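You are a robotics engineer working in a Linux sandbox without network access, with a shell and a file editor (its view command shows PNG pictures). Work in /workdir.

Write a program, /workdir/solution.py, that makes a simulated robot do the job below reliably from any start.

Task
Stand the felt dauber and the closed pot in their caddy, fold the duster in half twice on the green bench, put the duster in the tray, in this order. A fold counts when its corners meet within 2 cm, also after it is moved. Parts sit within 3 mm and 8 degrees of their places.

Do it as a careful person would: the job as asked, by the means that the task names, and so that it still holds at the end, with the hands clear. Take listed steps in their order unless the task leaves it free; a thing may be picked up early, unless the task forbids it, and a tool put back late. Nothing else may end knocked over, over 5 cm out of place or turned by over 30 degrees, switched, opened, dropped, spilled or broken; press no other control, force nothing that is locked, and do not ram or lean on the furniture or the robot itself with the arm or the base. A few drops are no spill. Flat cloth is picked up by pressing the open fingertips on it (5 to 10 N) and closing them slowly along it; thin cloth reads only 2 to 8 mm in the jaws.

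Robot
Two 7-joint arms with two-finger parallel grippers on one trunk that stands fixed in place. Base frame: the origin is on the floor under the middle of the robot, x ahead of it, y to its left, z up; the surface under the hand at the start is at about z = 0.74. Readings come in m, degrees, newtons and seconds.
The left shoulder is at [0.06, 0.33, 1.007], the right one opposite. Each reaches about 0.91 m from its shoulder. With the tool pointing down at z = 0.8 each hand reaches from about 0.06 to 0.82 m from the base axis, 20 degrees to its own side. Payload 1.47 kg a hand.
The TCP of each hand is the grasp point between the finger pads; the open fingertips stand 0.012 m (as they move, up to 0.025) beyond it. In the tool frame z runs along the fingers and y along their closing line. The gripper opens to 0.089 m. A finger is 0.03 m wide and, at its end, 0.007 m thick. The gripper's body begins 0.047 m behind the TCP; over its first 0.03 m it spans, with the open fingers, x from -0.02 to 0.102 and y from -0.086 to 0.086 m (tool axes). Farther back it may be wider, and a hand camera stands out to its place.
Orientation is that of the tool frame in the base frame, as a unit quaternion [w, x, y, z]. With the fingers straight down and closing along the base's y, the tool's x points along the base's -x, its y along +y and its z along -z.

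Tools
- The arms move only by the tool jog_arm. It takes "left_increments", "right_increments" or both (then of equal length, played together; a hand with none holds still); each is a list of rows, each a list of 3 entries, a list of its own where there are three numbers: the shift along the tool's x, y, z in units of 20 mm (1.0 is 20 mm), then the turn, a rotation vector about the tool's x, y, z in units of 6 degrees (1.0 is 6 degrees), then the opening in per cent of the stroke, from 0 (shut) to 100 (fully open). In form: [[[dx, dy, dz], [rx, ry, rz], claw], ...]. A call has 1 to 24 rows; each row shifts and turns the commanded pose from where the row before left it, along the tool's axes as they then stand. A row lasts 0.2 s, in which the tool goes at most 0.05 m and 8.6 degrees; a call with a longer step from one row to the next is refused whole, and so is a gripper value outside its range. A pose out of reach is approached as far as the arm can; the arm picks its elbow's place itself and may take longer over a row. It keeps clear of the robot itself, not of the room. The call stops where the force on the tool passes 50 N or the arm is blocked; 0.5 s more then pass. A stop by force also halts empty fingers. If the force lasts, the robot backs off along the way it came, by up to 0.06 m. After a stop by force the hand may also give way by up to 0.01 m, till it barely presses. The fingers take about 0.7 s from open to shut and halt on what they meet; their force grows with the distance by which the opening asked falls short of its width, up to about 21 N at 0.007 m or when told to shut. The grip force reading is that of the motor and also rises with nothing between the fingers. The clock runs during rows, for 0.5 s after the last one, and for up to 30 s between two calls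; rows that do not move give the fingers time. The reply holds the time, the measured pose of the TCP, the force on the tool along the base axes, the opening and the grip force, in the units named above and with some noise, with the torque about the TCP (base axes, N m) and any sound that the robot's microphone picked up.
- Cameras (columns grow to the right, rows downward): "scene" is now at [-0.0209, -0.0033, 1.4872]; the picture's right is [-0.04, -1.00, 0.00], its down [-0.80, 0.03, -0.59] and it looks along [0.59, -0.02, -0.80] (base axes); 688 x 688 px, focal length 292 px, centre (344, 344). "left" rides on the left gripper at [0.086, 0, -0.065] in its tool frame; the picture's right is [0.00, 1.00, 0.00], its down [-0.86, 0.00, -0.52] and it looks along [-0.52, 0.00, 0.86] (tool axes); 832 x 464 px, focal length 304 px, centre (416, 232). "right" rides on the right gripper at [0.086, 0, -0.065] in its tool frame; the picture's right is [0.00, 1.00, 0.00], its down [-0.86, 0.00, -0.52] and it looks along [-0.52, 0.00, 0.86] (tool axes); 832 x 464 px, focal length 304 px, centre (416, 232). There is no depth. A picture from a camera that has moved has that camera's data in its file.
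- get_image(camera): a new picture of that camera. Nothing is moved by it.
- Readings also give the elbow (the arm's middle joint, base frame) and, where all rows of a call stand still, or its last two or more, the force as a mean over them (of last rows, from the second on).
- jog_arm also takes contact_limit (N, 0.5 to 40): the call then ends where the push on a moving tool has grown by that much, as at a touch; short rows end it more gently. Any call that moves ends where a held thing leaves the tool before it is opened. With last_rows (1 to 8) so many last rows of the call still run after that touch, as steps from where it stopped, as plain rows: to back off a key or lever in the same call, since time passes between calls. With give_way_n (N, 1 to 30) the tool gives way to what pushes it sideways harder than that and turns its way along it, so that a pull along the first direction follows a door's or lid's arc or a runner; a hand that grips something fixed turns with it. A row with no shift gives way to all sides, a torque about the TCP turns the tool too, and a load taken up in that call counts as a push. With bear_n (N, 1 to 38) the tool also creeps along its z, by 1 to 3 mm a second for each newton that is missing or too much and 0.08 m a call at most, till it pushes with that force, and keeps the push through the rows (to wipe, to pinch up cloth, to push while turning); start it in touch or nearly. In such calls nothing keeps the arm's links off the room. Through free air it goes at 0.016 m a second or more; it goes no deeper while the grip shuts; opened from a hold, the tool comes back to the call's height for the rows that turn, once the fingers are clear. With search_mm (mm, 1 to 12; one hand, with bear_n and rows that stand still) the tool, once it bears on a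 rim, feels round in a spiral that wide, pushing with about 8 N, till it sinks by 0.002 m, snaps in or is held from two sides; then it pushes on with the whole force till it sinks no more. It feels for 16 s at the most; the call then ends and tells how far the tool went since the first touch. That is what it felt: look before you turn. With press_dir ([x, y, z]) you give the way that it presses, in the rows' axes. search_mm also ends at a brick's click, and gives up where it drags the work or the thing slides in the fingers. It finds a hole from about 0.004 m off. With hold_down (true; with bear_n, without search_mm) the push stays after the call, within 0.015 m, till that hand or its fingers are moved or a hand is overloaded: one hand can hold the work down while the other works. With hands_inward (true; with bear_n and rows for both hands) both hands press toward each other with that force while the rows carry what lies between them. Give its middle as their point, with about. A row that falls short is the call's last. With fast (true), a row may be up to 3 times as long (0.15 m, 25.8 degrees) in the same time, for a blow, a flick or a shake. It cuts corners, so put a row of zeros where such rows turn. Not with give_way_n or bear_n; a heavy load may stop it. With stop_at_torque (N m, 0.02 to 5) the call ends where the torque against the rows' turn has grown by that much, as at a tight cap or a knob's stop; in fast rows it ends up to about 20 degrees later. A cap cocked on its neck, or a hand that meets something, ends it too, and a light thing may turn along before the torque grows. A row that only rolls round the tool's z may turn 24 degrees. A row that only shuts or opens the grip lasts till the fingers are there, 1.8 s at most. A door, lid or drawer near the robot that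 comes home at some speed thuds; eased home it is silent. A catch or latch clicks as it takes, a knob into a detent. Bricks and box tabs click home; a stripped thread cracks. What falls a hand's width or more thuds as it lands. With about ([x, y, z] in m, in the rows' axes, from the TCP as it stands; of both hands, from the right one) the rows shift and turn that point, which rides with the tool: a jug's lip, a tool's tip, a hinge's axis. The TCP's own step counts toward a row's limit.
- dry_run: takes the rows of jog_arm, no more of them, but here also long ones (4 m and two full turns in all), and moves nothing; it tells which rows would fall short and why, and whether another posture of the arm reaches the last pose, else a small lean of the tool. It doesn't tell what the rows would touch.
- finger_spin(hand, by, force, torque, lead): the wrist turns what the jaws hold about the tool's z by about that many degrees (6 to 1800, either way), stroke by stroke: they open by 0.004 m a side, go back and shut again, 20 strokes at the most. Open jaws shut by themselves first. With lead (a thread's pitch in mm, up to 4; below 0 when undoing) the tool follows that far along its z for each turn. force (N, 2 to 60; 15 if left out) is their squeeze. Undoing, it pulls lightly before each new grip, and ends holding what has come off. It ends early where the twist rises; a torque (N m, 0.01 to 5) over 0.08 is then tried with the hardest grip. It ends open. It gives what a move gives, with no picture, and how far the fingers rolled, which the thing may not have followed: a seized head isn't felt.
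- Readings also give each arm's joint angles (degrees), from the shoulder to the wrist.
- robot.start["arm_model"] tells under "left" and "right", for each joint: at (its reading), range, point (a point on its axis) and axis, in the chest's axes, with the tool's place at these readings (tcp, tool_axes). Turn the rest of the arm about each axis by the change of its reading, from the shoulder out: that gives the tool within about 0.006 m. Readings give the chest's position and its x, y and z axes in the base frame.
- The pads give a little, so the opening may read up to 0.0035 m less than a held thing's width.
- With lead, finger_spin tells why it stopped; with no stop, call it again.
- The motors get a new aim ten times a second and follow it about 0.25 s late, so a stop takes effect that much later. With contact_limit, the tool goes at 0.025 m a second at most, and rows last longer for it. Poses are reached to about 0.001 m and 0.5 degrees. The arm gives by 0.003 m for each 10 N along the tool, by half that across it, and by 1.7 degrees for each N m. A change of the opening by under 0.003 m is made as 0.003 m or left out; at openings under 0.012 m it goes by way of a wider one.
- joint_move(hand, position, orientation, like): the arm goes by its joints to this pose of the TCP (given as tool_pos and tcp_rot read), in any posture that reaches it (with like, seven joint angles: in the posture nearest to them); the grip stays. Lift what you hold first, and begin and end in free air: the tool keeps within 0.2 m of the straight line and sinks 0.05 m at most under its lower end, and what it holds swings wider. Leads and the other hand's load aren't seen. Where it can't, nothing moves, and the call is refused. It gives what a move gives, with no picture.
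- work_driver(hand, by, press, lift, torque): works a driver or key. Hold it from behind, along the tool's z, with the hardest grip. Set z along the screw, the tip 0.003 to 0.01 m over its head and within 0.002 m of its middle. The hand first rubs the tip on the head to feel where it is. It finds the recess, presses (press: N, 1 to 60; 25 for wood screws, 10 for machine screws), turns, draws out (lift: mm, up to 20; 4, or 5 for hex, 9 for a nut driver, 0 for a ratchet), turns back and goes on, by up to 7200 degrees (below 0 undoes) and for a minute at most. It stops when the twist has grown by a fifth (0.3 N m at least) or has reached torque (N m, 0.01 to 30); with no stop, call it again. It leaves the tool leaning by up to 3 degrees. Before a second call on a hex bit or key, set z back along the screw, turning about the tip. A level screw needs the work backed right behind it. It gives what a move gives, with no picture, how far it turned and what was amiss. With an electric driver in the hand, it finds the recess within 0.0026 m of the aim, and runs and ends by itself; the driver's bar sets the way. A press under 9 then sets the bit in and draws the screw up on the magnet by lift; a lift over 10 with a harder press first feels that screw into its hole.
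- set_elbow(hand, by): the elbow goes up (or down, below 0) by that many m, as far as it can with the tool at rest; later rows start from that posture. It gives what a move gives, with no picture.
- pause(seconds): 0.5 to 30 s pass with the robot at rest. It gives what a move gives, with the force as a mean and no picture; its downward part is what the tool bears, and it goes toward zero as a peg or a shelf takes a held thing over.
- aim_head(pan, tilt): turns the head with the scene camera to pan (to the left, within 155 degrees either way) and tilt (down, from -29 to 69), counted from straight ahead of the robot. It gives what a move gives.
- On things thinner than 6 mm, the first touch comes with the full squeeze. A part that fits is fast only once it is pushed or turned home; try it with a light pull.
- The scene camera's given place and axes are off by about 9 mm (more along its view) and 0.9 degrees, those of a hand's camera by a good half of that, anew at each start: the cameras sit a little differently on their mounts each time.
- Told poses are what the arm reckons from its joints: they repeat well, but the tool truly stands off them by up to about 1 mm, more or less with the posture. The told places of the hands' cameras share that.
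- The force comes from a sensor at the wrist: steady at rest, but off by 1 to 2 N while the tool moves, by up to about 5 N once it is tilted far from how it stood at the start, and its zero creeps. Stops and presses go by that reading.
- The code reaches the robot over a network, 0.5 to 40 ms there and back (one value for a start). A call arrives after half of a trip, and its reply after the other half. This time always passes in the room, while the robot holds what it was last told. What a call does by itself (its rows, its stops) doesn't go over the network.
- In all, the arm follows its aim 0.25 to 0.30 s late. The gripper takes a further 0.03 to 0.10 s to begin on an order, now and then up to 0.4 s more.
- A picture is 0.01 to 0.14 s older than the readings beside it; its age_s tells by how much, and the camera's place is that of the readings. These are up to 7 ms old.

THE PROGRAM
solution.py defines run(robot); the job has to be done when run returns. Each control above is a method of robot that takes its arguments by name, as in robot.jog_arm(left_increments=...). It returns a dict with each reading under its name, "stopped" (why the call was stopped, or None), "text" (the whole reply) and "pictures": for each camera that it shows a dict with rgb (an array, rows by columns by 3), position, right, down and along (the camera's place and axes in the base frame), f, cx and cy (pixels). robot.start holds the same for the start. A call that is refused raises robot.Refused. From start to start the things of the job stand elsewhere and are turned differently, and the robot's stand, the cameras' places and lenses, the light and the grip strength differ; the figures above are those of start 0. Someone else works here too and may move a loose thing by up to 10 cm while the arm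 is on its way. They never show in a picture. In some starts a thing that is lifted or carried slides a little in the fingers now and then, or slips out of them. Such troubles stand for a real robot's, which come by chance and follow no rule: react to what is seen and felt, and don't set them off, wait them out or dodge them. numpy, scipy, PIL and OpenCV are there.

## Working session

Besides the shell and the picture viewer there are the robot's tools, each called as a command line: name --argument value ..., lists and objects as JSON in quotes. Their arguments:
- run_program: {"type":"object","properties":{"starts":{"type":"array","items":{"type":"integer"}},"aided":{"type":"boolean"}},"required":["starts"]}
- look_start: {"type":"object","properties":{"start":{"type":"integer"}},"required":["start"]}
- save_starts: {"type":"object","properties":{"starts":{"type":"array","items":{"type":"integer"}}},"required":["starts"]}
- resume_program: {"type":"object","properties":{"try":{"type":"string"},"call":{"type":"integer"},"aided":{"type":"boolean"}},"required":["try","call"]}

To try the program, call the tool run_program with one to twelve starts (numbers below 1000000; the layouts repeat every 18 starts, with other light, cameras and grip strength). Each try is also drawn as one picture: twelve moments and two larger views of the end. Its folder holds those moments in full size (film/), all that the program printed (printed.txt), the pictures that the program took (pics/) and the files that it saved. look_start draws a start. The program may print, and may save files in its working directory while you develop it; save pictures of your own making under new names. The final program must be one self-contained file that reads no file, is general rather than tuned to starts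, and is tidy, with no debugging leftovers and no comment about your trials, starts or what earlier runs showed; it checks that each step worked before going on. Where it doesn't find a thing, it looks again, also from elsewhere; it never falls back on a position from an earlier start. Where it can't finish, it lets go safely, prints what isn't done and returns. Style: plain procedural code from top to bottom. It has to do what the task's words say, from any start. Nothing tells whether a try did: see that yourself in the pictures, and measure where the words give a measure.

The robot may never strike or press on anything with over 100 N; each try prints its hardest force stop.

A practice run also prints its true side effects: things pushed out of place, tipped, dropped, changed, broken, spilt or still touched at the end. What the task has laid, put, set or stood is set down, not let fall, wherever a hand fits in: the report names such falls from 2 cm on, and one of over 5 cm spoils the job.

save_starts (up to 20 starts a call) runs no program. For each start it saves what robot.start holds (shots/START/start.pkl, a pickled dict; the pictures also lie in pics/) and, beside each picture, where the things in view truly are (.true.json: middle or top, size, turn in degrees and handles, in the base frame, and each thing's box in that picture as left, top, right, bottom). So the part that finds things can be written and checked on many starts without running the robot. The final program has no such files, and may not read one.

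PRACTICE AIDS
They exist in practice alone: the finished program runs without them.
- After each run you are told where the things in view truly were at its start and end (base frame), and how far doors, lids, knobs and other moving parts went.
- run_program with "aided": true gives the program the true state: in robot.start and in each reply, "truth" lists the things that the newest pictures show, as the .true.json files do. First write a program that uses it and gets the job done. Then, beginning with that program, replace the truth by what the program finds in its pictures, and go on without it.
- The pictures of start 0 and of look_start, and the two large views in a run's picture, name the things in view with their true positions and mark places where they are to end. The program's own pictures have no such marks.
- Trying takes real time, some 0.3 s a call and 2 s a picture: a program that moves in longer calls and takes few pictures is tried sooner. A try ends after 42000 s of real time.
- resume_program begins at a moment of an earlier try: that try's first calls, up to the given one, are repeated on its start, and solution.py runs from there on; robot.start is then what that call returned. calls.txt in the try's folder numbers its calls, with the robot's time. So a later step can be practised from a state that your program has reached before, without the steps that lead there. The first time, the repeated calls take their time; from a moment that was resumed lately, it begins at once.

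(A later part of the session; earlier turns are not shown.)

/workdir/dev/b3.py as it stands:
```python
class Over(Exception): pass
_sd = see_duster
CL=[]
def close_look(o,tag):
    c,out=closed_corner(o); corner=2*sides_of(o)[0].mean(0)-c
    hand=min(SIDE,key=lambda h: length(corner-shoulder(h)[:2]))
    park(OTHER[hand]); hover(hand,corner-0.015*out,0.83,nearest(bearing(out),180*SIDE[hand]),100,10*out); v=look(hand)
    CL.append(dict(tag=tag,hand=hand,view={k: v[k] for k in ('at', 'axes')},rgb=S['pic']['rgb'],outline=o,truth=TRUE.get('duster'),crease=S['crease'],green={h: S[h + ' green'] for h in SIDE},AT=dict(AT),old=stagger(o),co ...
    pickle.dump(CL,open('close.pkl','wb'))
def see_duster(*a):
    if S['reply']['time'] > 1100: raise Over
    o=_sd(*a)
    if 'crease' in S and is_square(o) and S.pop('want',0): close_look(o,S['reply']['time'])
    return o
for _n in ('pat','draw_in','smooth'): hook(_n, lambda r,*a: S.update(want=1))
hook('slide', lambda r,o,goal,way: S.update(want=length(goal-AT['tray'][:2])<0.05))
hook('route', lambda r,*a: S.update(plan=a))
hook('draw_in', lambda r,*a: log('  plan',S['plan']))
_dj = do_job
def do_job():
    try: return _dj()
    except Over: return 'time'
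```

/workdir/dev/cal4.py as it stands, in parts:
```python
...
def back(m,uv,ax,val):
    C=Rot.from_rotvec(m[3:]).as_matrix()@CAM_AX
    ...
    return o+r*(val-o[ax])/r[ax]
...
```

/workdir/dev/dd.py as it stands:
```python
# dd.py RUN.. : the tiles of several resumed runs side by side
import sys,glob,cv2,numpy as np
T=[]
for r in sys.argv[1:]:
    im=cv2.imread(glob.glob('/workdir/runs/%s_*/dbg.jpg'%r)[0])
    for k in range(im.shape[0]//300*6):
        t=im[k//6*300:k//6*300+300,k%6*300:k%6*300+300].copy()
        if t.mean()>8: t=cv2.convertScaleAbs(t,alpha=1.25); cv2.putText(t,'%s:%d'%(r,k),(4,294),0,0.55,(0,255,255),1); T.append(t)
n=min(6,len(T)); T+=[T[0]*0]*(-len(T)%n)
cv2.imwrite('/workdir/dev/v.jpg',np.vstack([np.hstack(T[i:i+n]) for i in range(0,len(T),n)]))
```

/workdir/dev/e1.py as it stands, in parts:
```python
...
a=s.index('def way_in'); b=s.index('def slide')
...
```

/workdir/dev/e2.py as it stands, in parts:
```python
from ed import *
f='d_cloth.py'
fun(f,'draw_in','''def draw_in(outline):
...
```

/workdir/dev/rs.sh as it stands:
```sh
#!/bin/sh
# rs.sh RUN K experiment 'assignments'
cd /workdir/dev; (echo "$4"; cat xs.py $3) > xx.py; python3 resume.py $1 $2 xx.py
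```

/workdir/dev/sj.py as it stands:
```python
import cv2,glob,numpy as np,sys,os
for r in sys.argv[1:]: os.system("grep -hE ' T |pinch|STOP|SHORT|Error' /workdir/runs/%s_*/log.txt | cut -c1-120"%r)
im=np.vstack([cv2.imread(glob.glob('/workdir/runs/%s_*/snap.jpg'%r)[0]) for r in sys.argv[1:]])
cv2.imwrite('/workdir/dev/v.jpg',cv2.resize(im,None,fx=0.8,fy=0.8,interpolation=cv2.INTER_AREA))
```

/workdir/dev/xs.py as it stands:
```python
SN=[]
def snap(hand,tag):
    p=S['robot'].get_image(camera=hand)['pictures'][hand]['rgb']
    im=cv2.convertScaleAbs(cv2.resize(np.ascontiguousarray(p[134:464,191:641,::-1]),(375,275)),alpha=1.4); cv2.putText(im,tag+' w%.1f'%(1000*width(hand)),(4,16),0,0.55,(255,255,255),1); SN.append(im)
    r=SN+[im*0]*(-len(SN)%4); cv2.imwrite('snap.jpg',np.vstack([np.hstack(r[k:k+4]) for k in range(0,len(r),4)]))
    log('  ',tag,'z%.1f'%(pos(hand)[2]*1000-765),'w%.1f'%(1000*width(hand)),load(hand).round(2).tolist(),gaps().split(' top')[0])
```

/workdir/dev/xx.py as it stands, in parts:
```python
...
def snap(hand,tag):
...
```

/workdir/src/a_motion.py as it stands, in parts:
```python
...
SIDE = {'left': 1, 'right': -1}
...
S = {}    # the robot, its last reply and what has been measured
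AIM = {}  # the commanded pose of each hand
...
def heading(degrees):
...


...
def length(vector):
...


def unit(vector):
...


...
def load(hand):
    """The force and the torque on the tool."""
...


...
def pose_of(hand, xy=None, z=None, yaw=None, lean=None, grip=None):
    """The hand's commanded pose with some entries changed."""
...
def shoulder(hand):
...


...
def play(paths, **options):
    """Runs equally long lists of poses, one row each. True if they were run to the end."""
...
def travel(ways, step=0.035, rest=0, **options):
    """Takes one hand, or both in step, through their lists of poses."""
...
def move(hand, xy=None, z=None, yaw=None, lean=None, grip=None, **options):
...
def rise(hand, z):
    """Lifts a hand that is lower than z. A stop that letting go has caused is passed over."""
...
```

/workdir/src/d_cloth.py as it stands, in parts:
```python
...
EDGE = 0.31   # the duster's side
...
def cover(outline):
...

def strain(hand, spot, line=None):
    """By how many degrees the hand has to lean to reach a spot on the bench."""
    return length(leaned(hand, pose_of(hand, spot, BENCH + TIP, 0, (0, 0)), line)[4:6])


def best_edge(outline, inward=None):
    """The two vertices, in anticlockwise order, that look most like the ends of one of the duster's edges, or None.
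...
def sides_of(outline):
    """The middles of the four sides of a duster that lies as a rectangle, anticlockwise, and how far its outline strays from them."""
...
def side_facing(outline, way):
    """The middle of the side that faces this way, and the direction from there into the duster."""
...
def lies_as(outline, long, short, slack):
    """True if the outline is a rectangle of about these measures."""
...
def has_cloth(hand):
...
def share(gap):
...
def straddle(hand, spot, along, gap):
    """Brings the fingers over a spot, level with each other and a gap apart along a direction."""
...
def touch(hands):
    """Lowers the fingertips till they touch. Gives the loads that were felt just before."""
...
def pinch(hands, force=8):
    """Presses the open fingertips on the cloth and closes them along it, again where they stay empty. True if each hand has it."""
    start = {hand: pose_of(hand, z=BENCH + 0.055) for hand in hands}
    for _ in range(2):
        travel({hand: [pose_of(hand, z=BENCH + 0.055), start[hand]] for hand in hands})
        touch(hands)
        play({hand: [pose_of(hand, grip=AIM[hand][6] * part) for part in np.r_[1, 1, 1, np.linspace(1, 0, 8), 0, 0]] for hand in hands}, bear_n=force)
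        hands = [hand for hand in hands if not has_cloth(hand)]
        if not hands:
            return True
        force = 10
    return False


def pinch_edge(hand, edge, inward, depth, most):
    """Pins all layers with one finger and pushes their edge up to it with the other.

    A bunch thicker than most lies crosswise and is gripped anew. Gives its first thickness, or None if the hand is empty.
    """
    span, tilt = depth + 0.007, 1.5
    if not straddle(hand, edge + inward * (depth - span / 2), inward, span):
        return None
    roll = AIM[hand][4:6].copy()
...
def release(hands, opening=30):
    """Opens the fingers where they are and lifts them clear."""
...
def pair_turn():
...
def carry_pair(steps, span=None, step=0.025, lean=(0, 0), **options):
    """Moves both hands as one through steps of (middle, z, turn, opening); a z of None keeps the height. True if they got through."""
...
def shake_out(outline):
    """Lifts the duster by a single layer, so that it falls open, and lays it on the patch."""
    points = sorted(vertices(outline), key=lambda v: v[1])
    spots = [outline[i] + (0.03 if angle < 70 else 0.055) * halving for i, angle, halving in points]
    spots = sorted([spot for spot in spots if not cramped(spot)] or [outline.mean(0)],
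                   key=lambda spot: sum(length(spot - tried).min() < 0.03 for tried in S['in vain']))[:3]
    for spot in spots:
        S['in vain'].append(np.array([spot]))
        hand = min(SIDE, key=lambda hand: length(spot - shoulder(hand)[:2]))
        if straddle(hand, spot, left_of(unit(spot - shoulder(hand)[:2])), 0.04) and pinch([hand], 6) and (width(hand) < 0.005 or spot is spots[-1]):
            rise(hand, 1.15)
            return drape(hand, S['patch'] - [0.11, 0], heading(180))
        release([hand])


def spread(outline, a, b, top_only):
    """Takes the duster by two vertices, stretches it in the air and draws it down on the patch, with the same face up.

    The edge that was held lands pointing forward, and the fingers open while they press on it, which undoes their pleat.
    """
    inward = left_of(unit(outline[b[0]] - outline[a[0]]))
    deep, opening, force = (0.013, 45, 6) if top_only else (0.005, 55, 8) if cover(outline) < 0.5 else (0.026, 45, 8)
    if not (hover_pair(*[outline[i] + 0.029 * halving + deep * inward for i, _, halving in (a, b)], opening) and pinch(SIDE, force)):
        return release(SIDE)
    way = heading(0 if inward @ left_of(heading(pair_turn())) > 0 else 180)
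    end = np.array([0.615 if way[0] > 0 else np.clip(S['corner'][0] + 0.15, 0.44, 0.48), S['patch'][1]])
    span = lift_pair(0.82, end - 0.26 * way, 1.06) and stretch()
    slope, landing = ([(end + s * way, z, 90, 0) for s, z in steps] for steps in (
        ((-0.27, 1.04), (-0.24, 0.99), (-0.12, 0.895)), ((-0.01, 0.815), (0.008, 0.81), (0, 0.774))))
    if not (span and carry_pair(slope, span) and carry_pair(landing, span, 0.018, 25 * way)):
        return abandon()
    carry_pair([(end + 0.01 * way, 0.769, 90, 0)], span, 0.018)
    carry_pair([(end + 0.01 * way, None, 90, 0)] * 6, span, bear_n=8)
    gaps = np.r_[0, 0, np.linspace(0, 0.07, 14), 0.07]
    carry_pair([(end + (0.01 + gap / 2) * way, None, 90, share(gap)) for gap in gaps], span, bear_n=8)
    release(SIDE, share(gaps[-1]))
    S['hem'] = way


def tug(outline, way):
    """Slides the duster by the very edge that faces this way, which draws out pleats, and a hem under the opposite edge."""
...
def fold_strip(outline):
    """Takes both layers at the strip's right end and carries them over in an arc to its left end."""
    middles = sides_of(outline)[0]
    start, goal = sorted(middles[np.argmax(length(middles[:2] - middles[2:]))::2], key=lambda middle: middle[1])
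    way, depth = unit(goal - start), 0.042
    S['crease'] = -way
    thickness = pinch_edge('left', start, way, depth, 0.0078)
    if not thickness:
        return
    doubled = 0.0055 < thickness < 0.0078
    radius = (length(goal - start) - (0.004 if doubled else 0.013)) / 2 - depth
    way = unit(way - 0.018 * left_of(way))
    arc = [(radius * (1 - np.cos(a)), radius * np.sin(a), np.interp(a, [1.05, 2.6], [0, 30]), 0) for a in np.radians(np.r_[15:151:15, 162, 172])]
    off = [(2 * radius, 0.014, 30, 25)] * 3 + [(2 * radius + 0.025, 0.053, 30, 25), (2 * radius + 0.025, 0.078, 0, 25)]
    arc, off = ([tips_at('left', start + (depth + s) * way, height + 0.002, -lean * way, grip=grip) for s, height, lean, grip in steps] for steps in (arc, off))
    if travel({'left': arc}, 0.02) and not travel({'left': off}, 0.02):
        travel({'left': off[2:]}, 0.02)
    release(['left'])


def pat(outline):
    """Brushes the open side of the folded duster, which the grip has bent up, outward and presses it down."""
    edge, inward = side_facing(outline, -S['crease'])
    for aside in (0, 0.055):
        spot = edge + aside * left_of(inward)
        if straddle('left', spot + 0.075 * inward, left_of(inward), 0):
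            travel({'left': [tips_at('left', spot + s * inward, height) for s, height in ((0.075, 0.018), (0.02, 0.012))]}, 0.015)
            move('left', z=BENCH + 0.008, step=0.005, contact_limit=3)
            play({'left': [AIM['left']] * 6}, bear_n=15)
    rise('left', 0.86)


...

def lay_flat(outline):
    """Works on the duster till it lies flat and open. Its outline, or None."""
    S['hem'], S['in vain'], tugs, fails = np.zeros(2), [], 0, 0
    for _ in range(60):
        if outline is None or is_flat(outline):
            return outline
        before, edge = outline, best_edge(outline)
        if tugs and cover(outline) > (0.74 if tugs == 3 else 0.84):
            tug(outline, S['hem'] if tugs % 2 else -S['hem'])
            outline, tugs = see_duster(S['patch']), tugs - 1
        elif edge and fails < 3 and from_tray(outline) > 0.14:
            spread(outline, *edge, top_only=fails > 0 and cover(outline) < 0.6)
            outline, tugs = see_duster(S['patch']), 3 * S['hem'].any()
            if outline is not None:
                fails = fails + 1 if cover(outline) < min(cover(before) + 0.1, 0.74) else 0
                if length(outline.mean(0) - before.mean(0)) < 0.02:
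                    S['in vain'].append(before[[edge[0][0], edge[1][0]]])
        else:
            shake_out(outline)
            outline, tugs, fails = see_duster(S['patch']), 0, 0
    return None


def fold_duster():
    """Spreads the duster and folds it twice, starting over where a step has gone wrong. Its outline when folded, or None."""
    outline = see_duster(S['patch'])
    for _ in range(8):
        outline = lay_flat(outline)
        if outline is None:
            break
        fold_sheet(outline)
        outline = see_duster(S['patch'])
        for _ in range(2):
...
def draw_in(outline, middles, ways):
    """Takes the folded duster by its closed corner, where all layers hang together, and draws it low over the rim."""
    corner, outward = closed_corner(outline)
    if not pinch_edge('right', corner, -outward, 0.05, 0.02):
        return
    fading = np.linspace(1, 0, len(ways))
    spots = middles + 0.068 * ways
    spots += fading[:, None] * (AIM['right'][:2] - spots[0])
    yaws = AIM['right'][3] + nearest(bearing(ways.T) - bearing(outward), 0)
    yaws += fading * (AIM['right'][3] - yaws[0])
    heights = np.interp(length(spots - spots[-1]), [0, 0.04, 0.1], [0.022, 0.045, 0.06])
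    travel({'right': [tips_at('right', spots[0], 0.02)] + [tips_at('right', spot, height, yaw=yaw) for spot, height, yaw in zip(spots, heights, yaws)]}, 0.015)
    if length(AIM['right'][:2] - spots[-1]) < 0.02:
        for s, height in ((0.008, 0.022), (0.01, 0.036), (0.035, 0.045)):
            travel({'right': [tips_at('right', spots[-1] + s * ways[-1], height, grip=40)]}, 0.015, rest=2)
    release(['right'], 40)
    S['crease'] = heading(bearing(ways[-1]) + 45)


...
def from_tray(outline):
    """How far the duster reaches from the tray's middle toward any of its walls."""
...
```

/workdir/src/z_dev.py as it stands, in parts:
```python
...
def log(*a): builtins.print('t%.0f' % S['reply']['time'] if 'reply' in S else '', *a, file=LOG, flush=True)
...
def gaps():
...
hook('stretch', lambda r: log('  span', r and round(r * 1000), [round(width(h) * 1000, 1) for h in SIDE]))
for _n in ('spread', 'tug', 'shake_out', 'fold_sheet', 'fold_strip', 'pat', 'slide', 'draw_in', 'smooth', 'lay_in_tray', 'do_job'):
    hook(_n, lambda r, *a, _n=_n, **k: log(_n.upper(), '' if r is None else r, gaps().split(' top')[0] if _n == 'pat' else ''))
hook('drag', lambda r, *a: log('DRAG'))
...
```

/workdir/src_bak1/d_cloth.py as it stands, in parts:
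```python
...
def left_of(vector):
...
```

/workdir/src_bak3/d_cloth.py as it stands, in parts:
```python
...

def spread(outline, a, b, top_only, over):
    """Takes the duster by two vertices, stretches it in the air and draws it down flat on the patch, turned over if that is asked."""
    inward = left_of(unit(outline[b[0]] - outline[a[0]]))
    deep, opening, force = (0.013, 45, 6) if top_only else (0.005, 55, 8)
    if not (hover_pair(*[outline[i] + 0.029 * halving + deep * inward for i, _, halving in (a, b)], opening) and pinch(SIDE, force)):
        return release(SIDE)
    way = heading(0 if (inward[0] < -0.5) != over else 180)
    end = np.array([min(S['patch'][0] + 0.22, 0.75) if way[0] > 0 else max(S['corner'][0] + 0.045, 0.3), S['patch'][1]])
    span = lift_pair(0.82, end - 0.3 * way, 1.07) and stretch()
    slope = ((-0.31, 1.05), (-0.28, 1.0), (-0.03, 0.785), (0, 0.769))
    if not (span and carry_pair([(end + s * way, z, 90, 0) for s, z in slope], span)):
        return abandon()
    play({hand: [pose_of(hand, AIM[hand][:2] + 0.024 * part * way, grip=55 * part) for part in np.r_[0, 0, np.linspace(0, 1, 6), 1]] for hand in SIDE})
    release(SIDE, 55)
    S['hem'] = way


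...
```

View /workdir/dev/v.jpg

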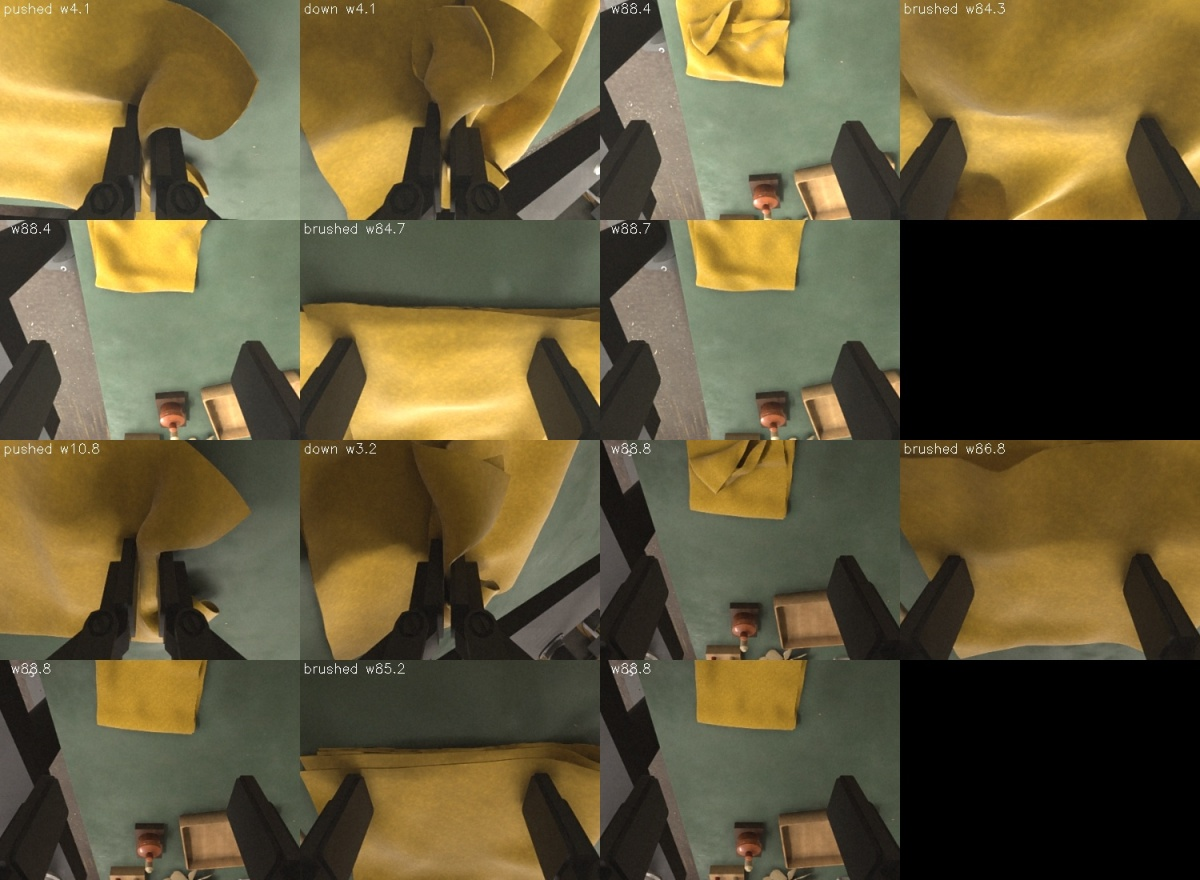

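```bash
cd /workdir; cat > dev/x39.py <<'EOF'
def ears(o):
    m=sides_of(o)[0]; c=m.mean(0); out=[]
    for k in range(4):
        q=m[k]+m[k-1]-c; u=unit(q-c); out.append(((q-c)@u-((o-c)@u).max(),q,u))
    return out
def brush(hand, pinned, way, reach, force=8):
    straddle(hand, pinned + 0.003 * way, way, 0.006)
    pinned = AIM[hand][:2] - 0.003 * way
    touch([hand])
    play({hand: [AIM[hand]] * 4}, bear_n=force)
    play({hand: [pose_of(hand, pinned + gap / 2 * way, grip=share(gap)) for gap in np.r_[np.linspace(0.006, reach, 14), reach]]}, bear_n=force)
    snap(hand,'brushed')
    rise(hand, 0.86)
def experiment():
    o=see_duster(S['patch'])
    for k in range(2):
        e,q,u=max(ears(o),key=lambda a:a[0]); log('ear',e,gaps())
        hand=min(SIDE,key=lambda h: length(q-shoulder(h)[:2]))
        s=q-(e+0.005)*u
        straddle(hand,s,u,0); touch([hand]); play({hand:[AIM[hand]]*4},bear_n=8); snap(hand,'on')
        travel({hand:[pose_of(hand,s-0.015*u)]},0.005,bear_n=8); snap(hand,'15')
        travel({hand:[pose_of(hand,s-0.04*u)]},0.005,bear_n=8); snap(hand,'40')
        rise(hand,0.8); snap(hand,'off')
        o=see_duster(S['patch'])
    log(gaps())
EOF
sh dev/rs.sh 101_start109 6 x39.py ""
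```

```text
['203 354.1 s get_image\n']
```

resume_program --try "101_start109" --call 203 --aided true

```text
start 109: the program ran to its end; ended at 416 s after 45 calls; force stops 0; side effects: none; picture: runs/116_start109/film.png
truly, at the start (base frame, m): caddy middle [0.397, -0.249, 0.748], turned -96.0 degrees; turned pot middle [0.304, -0.088, 0.759], turned -106.0 degrees; turned lid middle [0.295, -0.236, 0.756], turned -151.0 degrees; felt dauber middle [0.398, -0.358, 0.767], turned 32.0 degrees; duster middle [0.403, 0.031, 0.756], its own corners [[0.436, 0.053, 0.741], [0.491, -0.007, 0.764], [0.294, -0.011, 0.741], [0.383, 0.107, 0.741]], 26% lying open; green bench top [0.59, -0.37, 0.74], turned 180.0 degrees; tray top [0.581, -0.246, 0.745], turned -82.0 degrees; maple pillar middle [0.362, -0.423, 0.822], turned -90.0 degrees; maple pillar middle [0.362, -0.471, 0.822], turned -90.0 degrees; maple pillar middle [0.362, -0.519, 0.822], turned -90.0 degrees; red candle middle [0.308, -0.423, 0.78], turned -90.0 degrees; red candle middle [0.308, -0.471, 0.78], turned -90.0 degrees; maple pillar middle [0.362, -0.567, 0.822], turned -90.0 degrees; red candle middle [0.308, -0.519, 0.78], turned -90.0 degrees; pillar rack middle [0.335, -0.495, 0.752], turned -90.0 degrees; vane wheel middle [0.528, -0.48, 0.763], turned -90.0 degrees
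truly, at the end (base frame, m): caddy middle [0.397, -0.25, 0.748], turned -95.0 degrees; turned pot middle [0.4, -0.222, 0.763], turned -106.0 degrees; turned lid middle [0.399, -0.222, 0.79], turned -151.0 degrees; felt dauber middle [0.393, -0.293, 0.771], turned 32.0 degrees; duster middle [0.564, 0.068, 0.742], its own corners [[0.409, 0.223, 0.741], [0.718, 0.22, 0.741], [0.718, -0.086, 0.749], [0.461, -0.028, 0.741]], 93% lying open; green bench top [0.59, -0.37, 0.74], turned 180.0 degrees; tray top [0.581, -0.246, 0.745], turned -82.0 degrees; maple pillar middle [0.362, -0.567, 0.822], turned -90.0 degrees; maple pillar middle [0.362, -0.519, 0.822], turned -90.0 degrees; maple pillar middle [0.362, -0.471, 0.822], turned -90.0 degrees; maple pillar middle [0.362, -0.423, 0.822], turned -90.0 degrees; red candle middle [0.308, -0.567, 0.78], turned -90.0 degrees; red candle middle [0.308, -0.519, 0.78], turned -90.0 degrees; turned tree middle [0.308, -0.646, 0.783], turned -90.0 degrees; red candle middle [0.308, -0.471, 0.78], turned -90.0 degrees; pillar rack middle [0.335, -0.495, 0.752], turned -90.0 degrees
truly, parts that move: postal carton right wall turns from 90 (shut) to 0 (open) degrees: 2 at the start, 2 to 2 on the way, 2 at the end; postal carton back wall turns from 90 (shut) to 0 (open) degrees: 178 at the start, 178 to 178 on the way, 178 at the end; postal carton back bottom flap turns from 90 (shut) to 0 (open) degrees: 0 at the start, 0 to 0 on the way, 0 at the end; postal carton right bottom flap turns from 90 (shut) to 0 (open) degrees: -0 at the start, -0 to -0 on the way, -0 at the end; postal carton back top flap turns from 90 (shut) to 0 (open) degrees: 0 at the start, 0 to 0 on the way, 0 at the end; postal carton front bottom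 flap turns from 90 (shut) to 0 (open) degrees: 0 at the start, 0 to 0 on the way, 0 at the end; postal carton left wall turns from 90 (shut) to 0 (open) degrees: 2 at the start, 2 to 2 on the way, 2 at the end; postal carton left bottom flap turns from 90 (shut) to 0 (open) degrees: 0 at the start, 0 to 0 on the way, 0 at the end
```

```bash
cd /workdir; python3 dev/sj.py 116; grep -E "ear|gap.*top" runs/116*/log.txt | cut -c1-130
```

```text
t356 T A1.00 312x312 s26 
t386 T A0.98 311x311 s53 
t416 T A0.97 310x310 s75 
t356 ear 0.02788400719039741 gap 277,280 top 16 (409 223 1)(718 220 1)(719 -86 9)(441 -52 1)
t386 ear 0.040133299634728364 gap 267,269 top 20 (409 223 1)(718 220 1)(719 -86 9)(456 -42 2)
t416 gap 256,264 top 22 (409 223 1)(718 220 1)(718 -86 9)(461 -28 1)
```

View /workdir/dev/v.jpg

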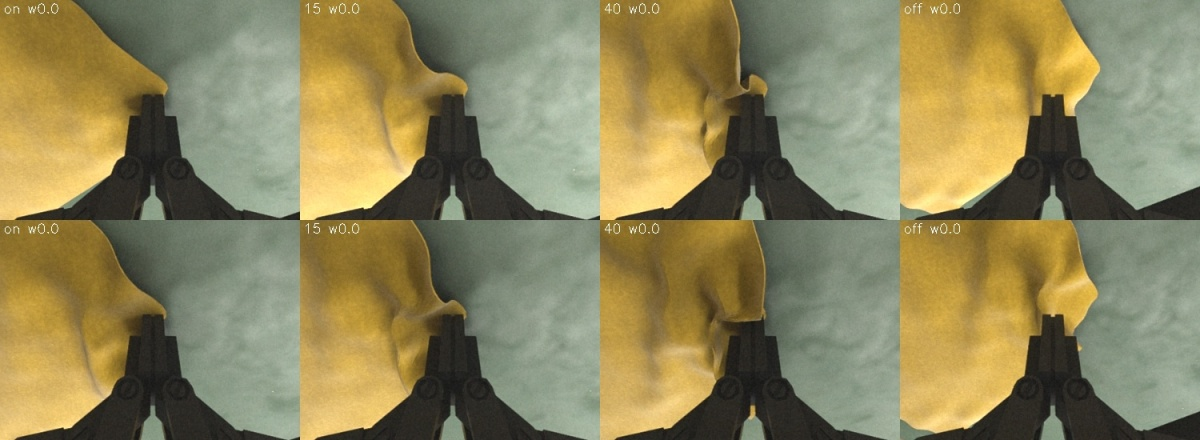

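```bash
cd /workdir; cp -r src src_bak6; cat dev/ed.py; cat > dev/e1.py <<'EOF'
from ed import *
F='d_cloth.py'
s=open(F).read()
def R(a,b):
    global s
    assert s.count(a)==1,a
    s=s.replace(a,b)
def FN(name,new):
    global s
    import re
    m=re.search(r'^def %s\(.*?(?=^def |^# -----)'%name,s,re.S|re.M); s=s[:m.start()]+(new.strip('\n')+'\n\n\n' if new else '')+s[m.end():]
R('''def spread(outline, a, b, top_only):
    """Takes the duster by two vertices, stretches it in the air and draws it down on the patch, with the same face up.

    The edge that was held lands pointing forward, and the fingers open while they press on it, which undoes their pleat.
''','''def spread(outline, a, b, top_only, over):
    """Takes the duster by two vertices, stretches it in the air and draws it down on the patch, turned over if that is asked.

    The edge that was held lands pointing forward, with a pleat behind it.
''')
R("way = heading(0 if inward @ left_of(heading(pair_turn())) > 0 else 180)","way = heading(0 if (inward @ left_of(heading(pair_turn())) > 0) != over else 180)")
R('''    carry_pair([(end + 0.01 * way, 0.769, 90, 0)], span, 0.018)
    carry_pair([(end + 0.01 * way, None, 90, 0)] * 6, span, bear_n=8)
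    gaps = np.r_[0, 0, np.linspace(0, 0.07, 14), 0.07]
    carry_pair([(end + (0.01 + gap / 2) * way, None, 90, share(gap)) for gap in gaps], span, bear_n=8)
    release(SIDE, share(gaps[-1]))
''','''    for _ in range(2):
        if carry_pair([(end + s * way, z, 90, 25) for s, z in ((0, 0.775), (0, 0.775), (0, 0.775), (-0.025, 0.825))], span, 0.02, 25 * way):
            break
    release(SIDE, 25)
''')
FN('pinch_edge','''
def pinch_edge(hand, edge, inward, depth):
    """Pins all layers with one finger and pushes their edge up to it with the other. True if the hand has them."""
    span, tilt = depth + 0.007, 1.5
    if not straddle(hand, edge + inward * (depth - span / 2), inward, span):
        return False
    roll = AIM[hand][4:6].copy()
    move(hand, lean=roll + tilt * inward)
    idle = touch([hand])[0]
    for _ in range(3):
        play({hand: [pose_of(hand, lean=roll + tilt * inward)] * 5}, bear_n=10)
        force, torque = load(hand) - idle
        uneven = -(torque[:2] @ left_of(inward) + 0.02 * force[:2] @ inward) / max(force[2], 5) / (span + 0.007) - 0.15
        if abs(uneven) < 0.15:
            break
        tilt += 1.6 * np.clip(uneven, -0.5, 0.5)
    pinned = AIM[hand][:2] + inward * span / 2
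    play({hand: [pose_of(hand, pinned - inward * gap / 2, lean=roll + tilt * span / max(gap, 0.03) * inward, grip=share(gap))
                 for gap in np.r_[np.linspace(span, 0, 9)[1:], 0, 0]]}, bear_n=10)
    return has_cloth(hand) or release([hand])


def brush(hand, pinned, way):
    """Pins the cloth with one finger and strokes it with the other, which opens what is folded back on top."""
    if straddle(hand, pinned + 0.003 * way, way, 0.006):
        touch([hand])
        play({hand: [AIM[hand]] * 4}, bear_n=8)
        start = AIM[hand].copy()
        for gaps in (np.linspace(0.006, 0.084, 14), (0.084, 0.084)):
            if play({hand: [pose_of(hand, start[:2] + (gap / 2 - 0.003) * way, grip=share(gap)) for gap in gaps]}, bear_n=8):
                break
    rise(hand, 0.86)
''')
R('''    way, depth = unit(goal - start), 0.042
    S['crease'] = -way
    thickness = pinch_edge('left', start, way, depth, 0.0078)
    if not thickness:
        return
    doubled = 0.0055 < thickness < 0.0078
    radius = (length(goal - start) - (0.004 if doubled else 0.013)) / 2 - depth
''','''    way, depth = unit(goal - start), 0.06
    S['crease'] = -way
    if not pinch_edge('left', start, way, depth):
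        return
    radius = (length(goal - start) - 0.012) / 2 - depth
''')
FN('pat','''
def open_hem(outline):
    """Brushes out the open side of the folded duster, which the grip has bent back."""
    edge, inward = side_facing(outline, -S['crease'])
    for aside, depth in ((0, 0.095), (0.05, 0.087)):
        brush('left', edge + aside * left_of(inward) + depth * inward, -inward)
''')
R("pat(outline)\n                    outline","open_hem(outline)\n                    outline")
FN('is_flat','''
def ears(outline):
    """The corners of the open duster that are turned in: where each belongs and the direction in which it should point."""
    middles = sides_of(outline)[0]
    corners = middles + np.roll(middles, 1, 0) - middles.mean(0)
    ways = [unit(corner - middles.mean(0)) for corner in corners]
    return [(corner, way) for corner, way in zip(corners, ways) if ((outline - corner) @ way).max() < -0.012]


def is_flat(outline):
    return cover(outline) > 0.975 and lies_as(outline, EDGE, EDGE, 0.011) and not ears(outline)
''')
FN('lay_flat','''
def lay_flat(outline):
    """Works on the duster till it lies flat and open. Its outline, or None.

    A corner that stays tucked under is brought to the top by turning the duster over, and is brushed out there.
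    """
    S['hem'], S['in vain'], tugs, fails, stuck = np.zeros(2), [], 0, 0, 0
    for _ in range(70):
        if outline is None or is_flat(outline):
            return outline
        before, edge = outline, best_edge(outline)
        nearly = not tugs and cover(outline) > 0.9
        stuck += nearly
        if tugs and cover(outline) > (0.74 if tugs == 3 else 0.84):
            tug(outline, S['hem'] if tugs % 2 else -S['hem'])
            outline, tugs = see_duster(S['patch']), tugs - 1
        elif nearly and stuck % 4 == 3:
            for corner, way in ears(outline):
                brush(nearer_hand(corner), corner - 0.095 * way, way)
            outline = see_duster(S['patch'])
        elif edge and fails < 3 and from_tray(outline) > 0.14:
            spread(outline, *edge, top_only=fails > 0 and cover(outline) < 0.6, over=nearly and stuck % 4 == 2)
            outline, tugs = see_duster(S['patch']), 3 * S['hem'].any()
            if outline is not None:
                fails = fails + 1 if cover(outline) < min(cover(before) + 0.1, 0.74) else 0
                if length(outline.mean(0) - before.mean(0)) < 0.02:
                    S['in vain'].append(before[[edge[0][0], edge[1][0]]])
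        else:
            shake_out(outline)
            outline, tugs, fails = see_duster(S['patch']), 0, 0
    return None
''')
R('''def strain(''','''def nearer_hand(spot):
    return min(SIDE, key=lambda hand: length(spot - shoulder(hand)[:2]))


def strain(''')
R("        hand = min(SIDE, key=lambda hand: length(spot - shoulder(hand)[:2]))\n        if straddle","        hand = nearer_hand(spot)\n        if straddle")
R("-outward, 0.05, 0.02)","-outward, 0.05)")
open(F,'w').write(s)
EOF
cd src; PYTHONPATH=../dev python3 ../dev/e1.py; sed -i "s/'fold_strip', 'pat', 'slide'/'fold_strip', 'open_hem', 'brush', 'slide'/; s/if _n == 'pat' else ''/if _n in ('open_hem','brush') else k.get('over') and 'OVER' or ''/" z_dev.py; sed -i "s/('pat','draw_in'/('open_hem','draw_in'/" ../dev/b3.py
cat > ../dev/x40.py <<'EOF'
def experiment():
    o=see_duster(S['patch'])
    spread(o,*best_edge(o),top_only=False,over=True); o=see_duster(S['patch'])
    tug(o,S['hem']); o=see_duster(S['patch'])
    spread(o,*best_edge(o),top_only=False,over=False); o=see_duster(S['patch'])
    tug(o,S['hem']); o=see_duster(S['patch'])
    for corner, way in ears(o):
        brush(nearer_hand(corner), corner - 0.095 * way, way)
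    o=see_duster(S['patch']); log(is_flat(o),gaps())
EOF
sh ../dev/rs.sh 101_start109 6 x40.py ""
```

```text
import re
def sub(f,a,b):
    s=open(f).read(); assert s.count(a)==1,(f,a,s.count(a)); open(f,'w').write(s.replace(a,b))
def fun(f,name,new):
    s=open(f).read(); m=re.search(r'^def %s\(.*?(?=^\n\n|\Z)'%name,s,re.S|re.M); assert m,name
    open(f,'w').write(s[:m.start()]+new.lstrip('\n')+s[m.end():])
['203 354.1 s get_image\n']
```

resume_program --try "101_start109" --call 203 --aided true

```text
start 109: the program ran to its end; ended at 528 s after 90 calls; force stops 0; side effects: none; picture: runs/117_start109/film.png
truly, at the start (base frame, m): caddy middle [0.397, -0.249, 0.748], turned -96.0 degrees; turned pot middle [0.304, -0.088, 0.759], turned -106.0 degrees; turned lid middle [0.295, -0.236, 0.756], turned -151.0 degrees; felt dauber middle [0.398, -0.358, 0.767], turned 32.0 degrees; duster middle [0.403, 0.031, 0.756], its own corners [[0.436, 0.053, 0.741], [0.491, -0.007, 0.764], [0.294, -0.011, 0.741], [0.383, 0.107, 0.741]], 26% lying open; green bench top [0.59, -0.37, 0.74], turned 180.0 degrees; tray top [0.581, -0.246, 0.745], turned -82.0 degrees; maple pillar middle [0.362, -0.423, 0.822], turned -90.0 degrees; maple pillar middle [0.362, -0.471, 0.822], turned -90.0 degrees; maple pillar middle [0.362, -0.519, 0.822], turned -90.0 degrees; red candle middle [0.308, -0.423, 0.78], turned -90.0 degrees; red candle middle [0.308, -0.471, 0.78], turned -90.0 degrees; maple pillar middle [0.362, -0.567, 0.822], turned -90.0 degrees; red candle middle [0.308, -0.519, 0.78], turned -90.0 degrees; pillar rack middle [0.335, -0.495, 0.752], turned -90.0 degrees; vane wheel middle [0.528, -0.48, 0.763], turned -90.0 degrees
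truly, at the end (base frame, m): caddy middle [0.397, -0.25, 0.748], turned -95.0 degrees; turned pot middle [0.4, -0.222, 0.763], turned -106.0 degrees; turned lid middle [0.399, -0.222, 0.79], turned -151.0 degrees; felt dauber middle [0.393, -0.293, 0.771], turned 32.0 degrees; duster middle [0.38, 0.066, 0.742], its own corners [[0.504, -0.095, 0.742], [0.516, 0.213, 0.745], [0.324, 0.226, 0.742], [0.283, -0.044, 0.754]], 71% lying open; green bench top [0.59, -0.37, 0.74], turned 180.0 degrees; tray top [0.581, -0.246, 0.745], turned -82.0 degrees; maple pillar middle [0.362, -0.567, 0.822], turned -90.0 degrees; maple pillar middle [0.362, -0.519, 0.822], turned -90.0 degrees; maple pillar middle [0.362, -0.471, 0.822], turned -90.0 degrees; maple pillar middle [0.362, -0.423, 0.822], turned -90.0 degrees; red candle middle [0.308, -0.567, 0.78], turned -90.0 degrees; red candle middle [0.308, -0.519, 0.78], turned -90.0 degrees; turned tree middle [0.308, -0.646, 0.783], turned -90.0 degrees; red candle middle [0.308, -0.471, 0.78], turned -90.0 degrees; pillar rack middle [0.335, -0.495, 0.752], turned -90.0 degrees
truly, parts that move: postal carton back wall turns from 90 (shut) to 0 (open) degrees: 178 at the start, 178 to 178 on the way, 178 at the end; postal carton back bottom flap turns from 90 (shut) to 0 (open) degrees: 0 at the start, 0 to 0 on the way, 0 at the end; postal carton back top flap turns from 90 (shut) to 0 (open) degrees: 0 at the start, 0 to 0 on the way, 0 at the end
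```

```bash
cd /workdir; cut -c1-130 runs/117*/log.txt; python3 dev/dd.py 117
```

```text
t356 T A1.00 312x312 s26 
t387   span 268 [2.0, 2.0]
t397 SPREAD  OVER
t407 T A0.68 205x316 s19 
t428 TUG  
t443 T A0.67 205x317 s13 
t474   span 267 [2.0, 2.0]
t486 SPREAD  
t496 T A0.72 218x317 s9 
t515 TUG  
t527 T A0.72 219x316 s11 
t528 T A0.72 219x316 s12 
t528 False gap 192,227 top 15 (504 -95 2)(516 213 5)(324 226 2)(283 -44 14)
```

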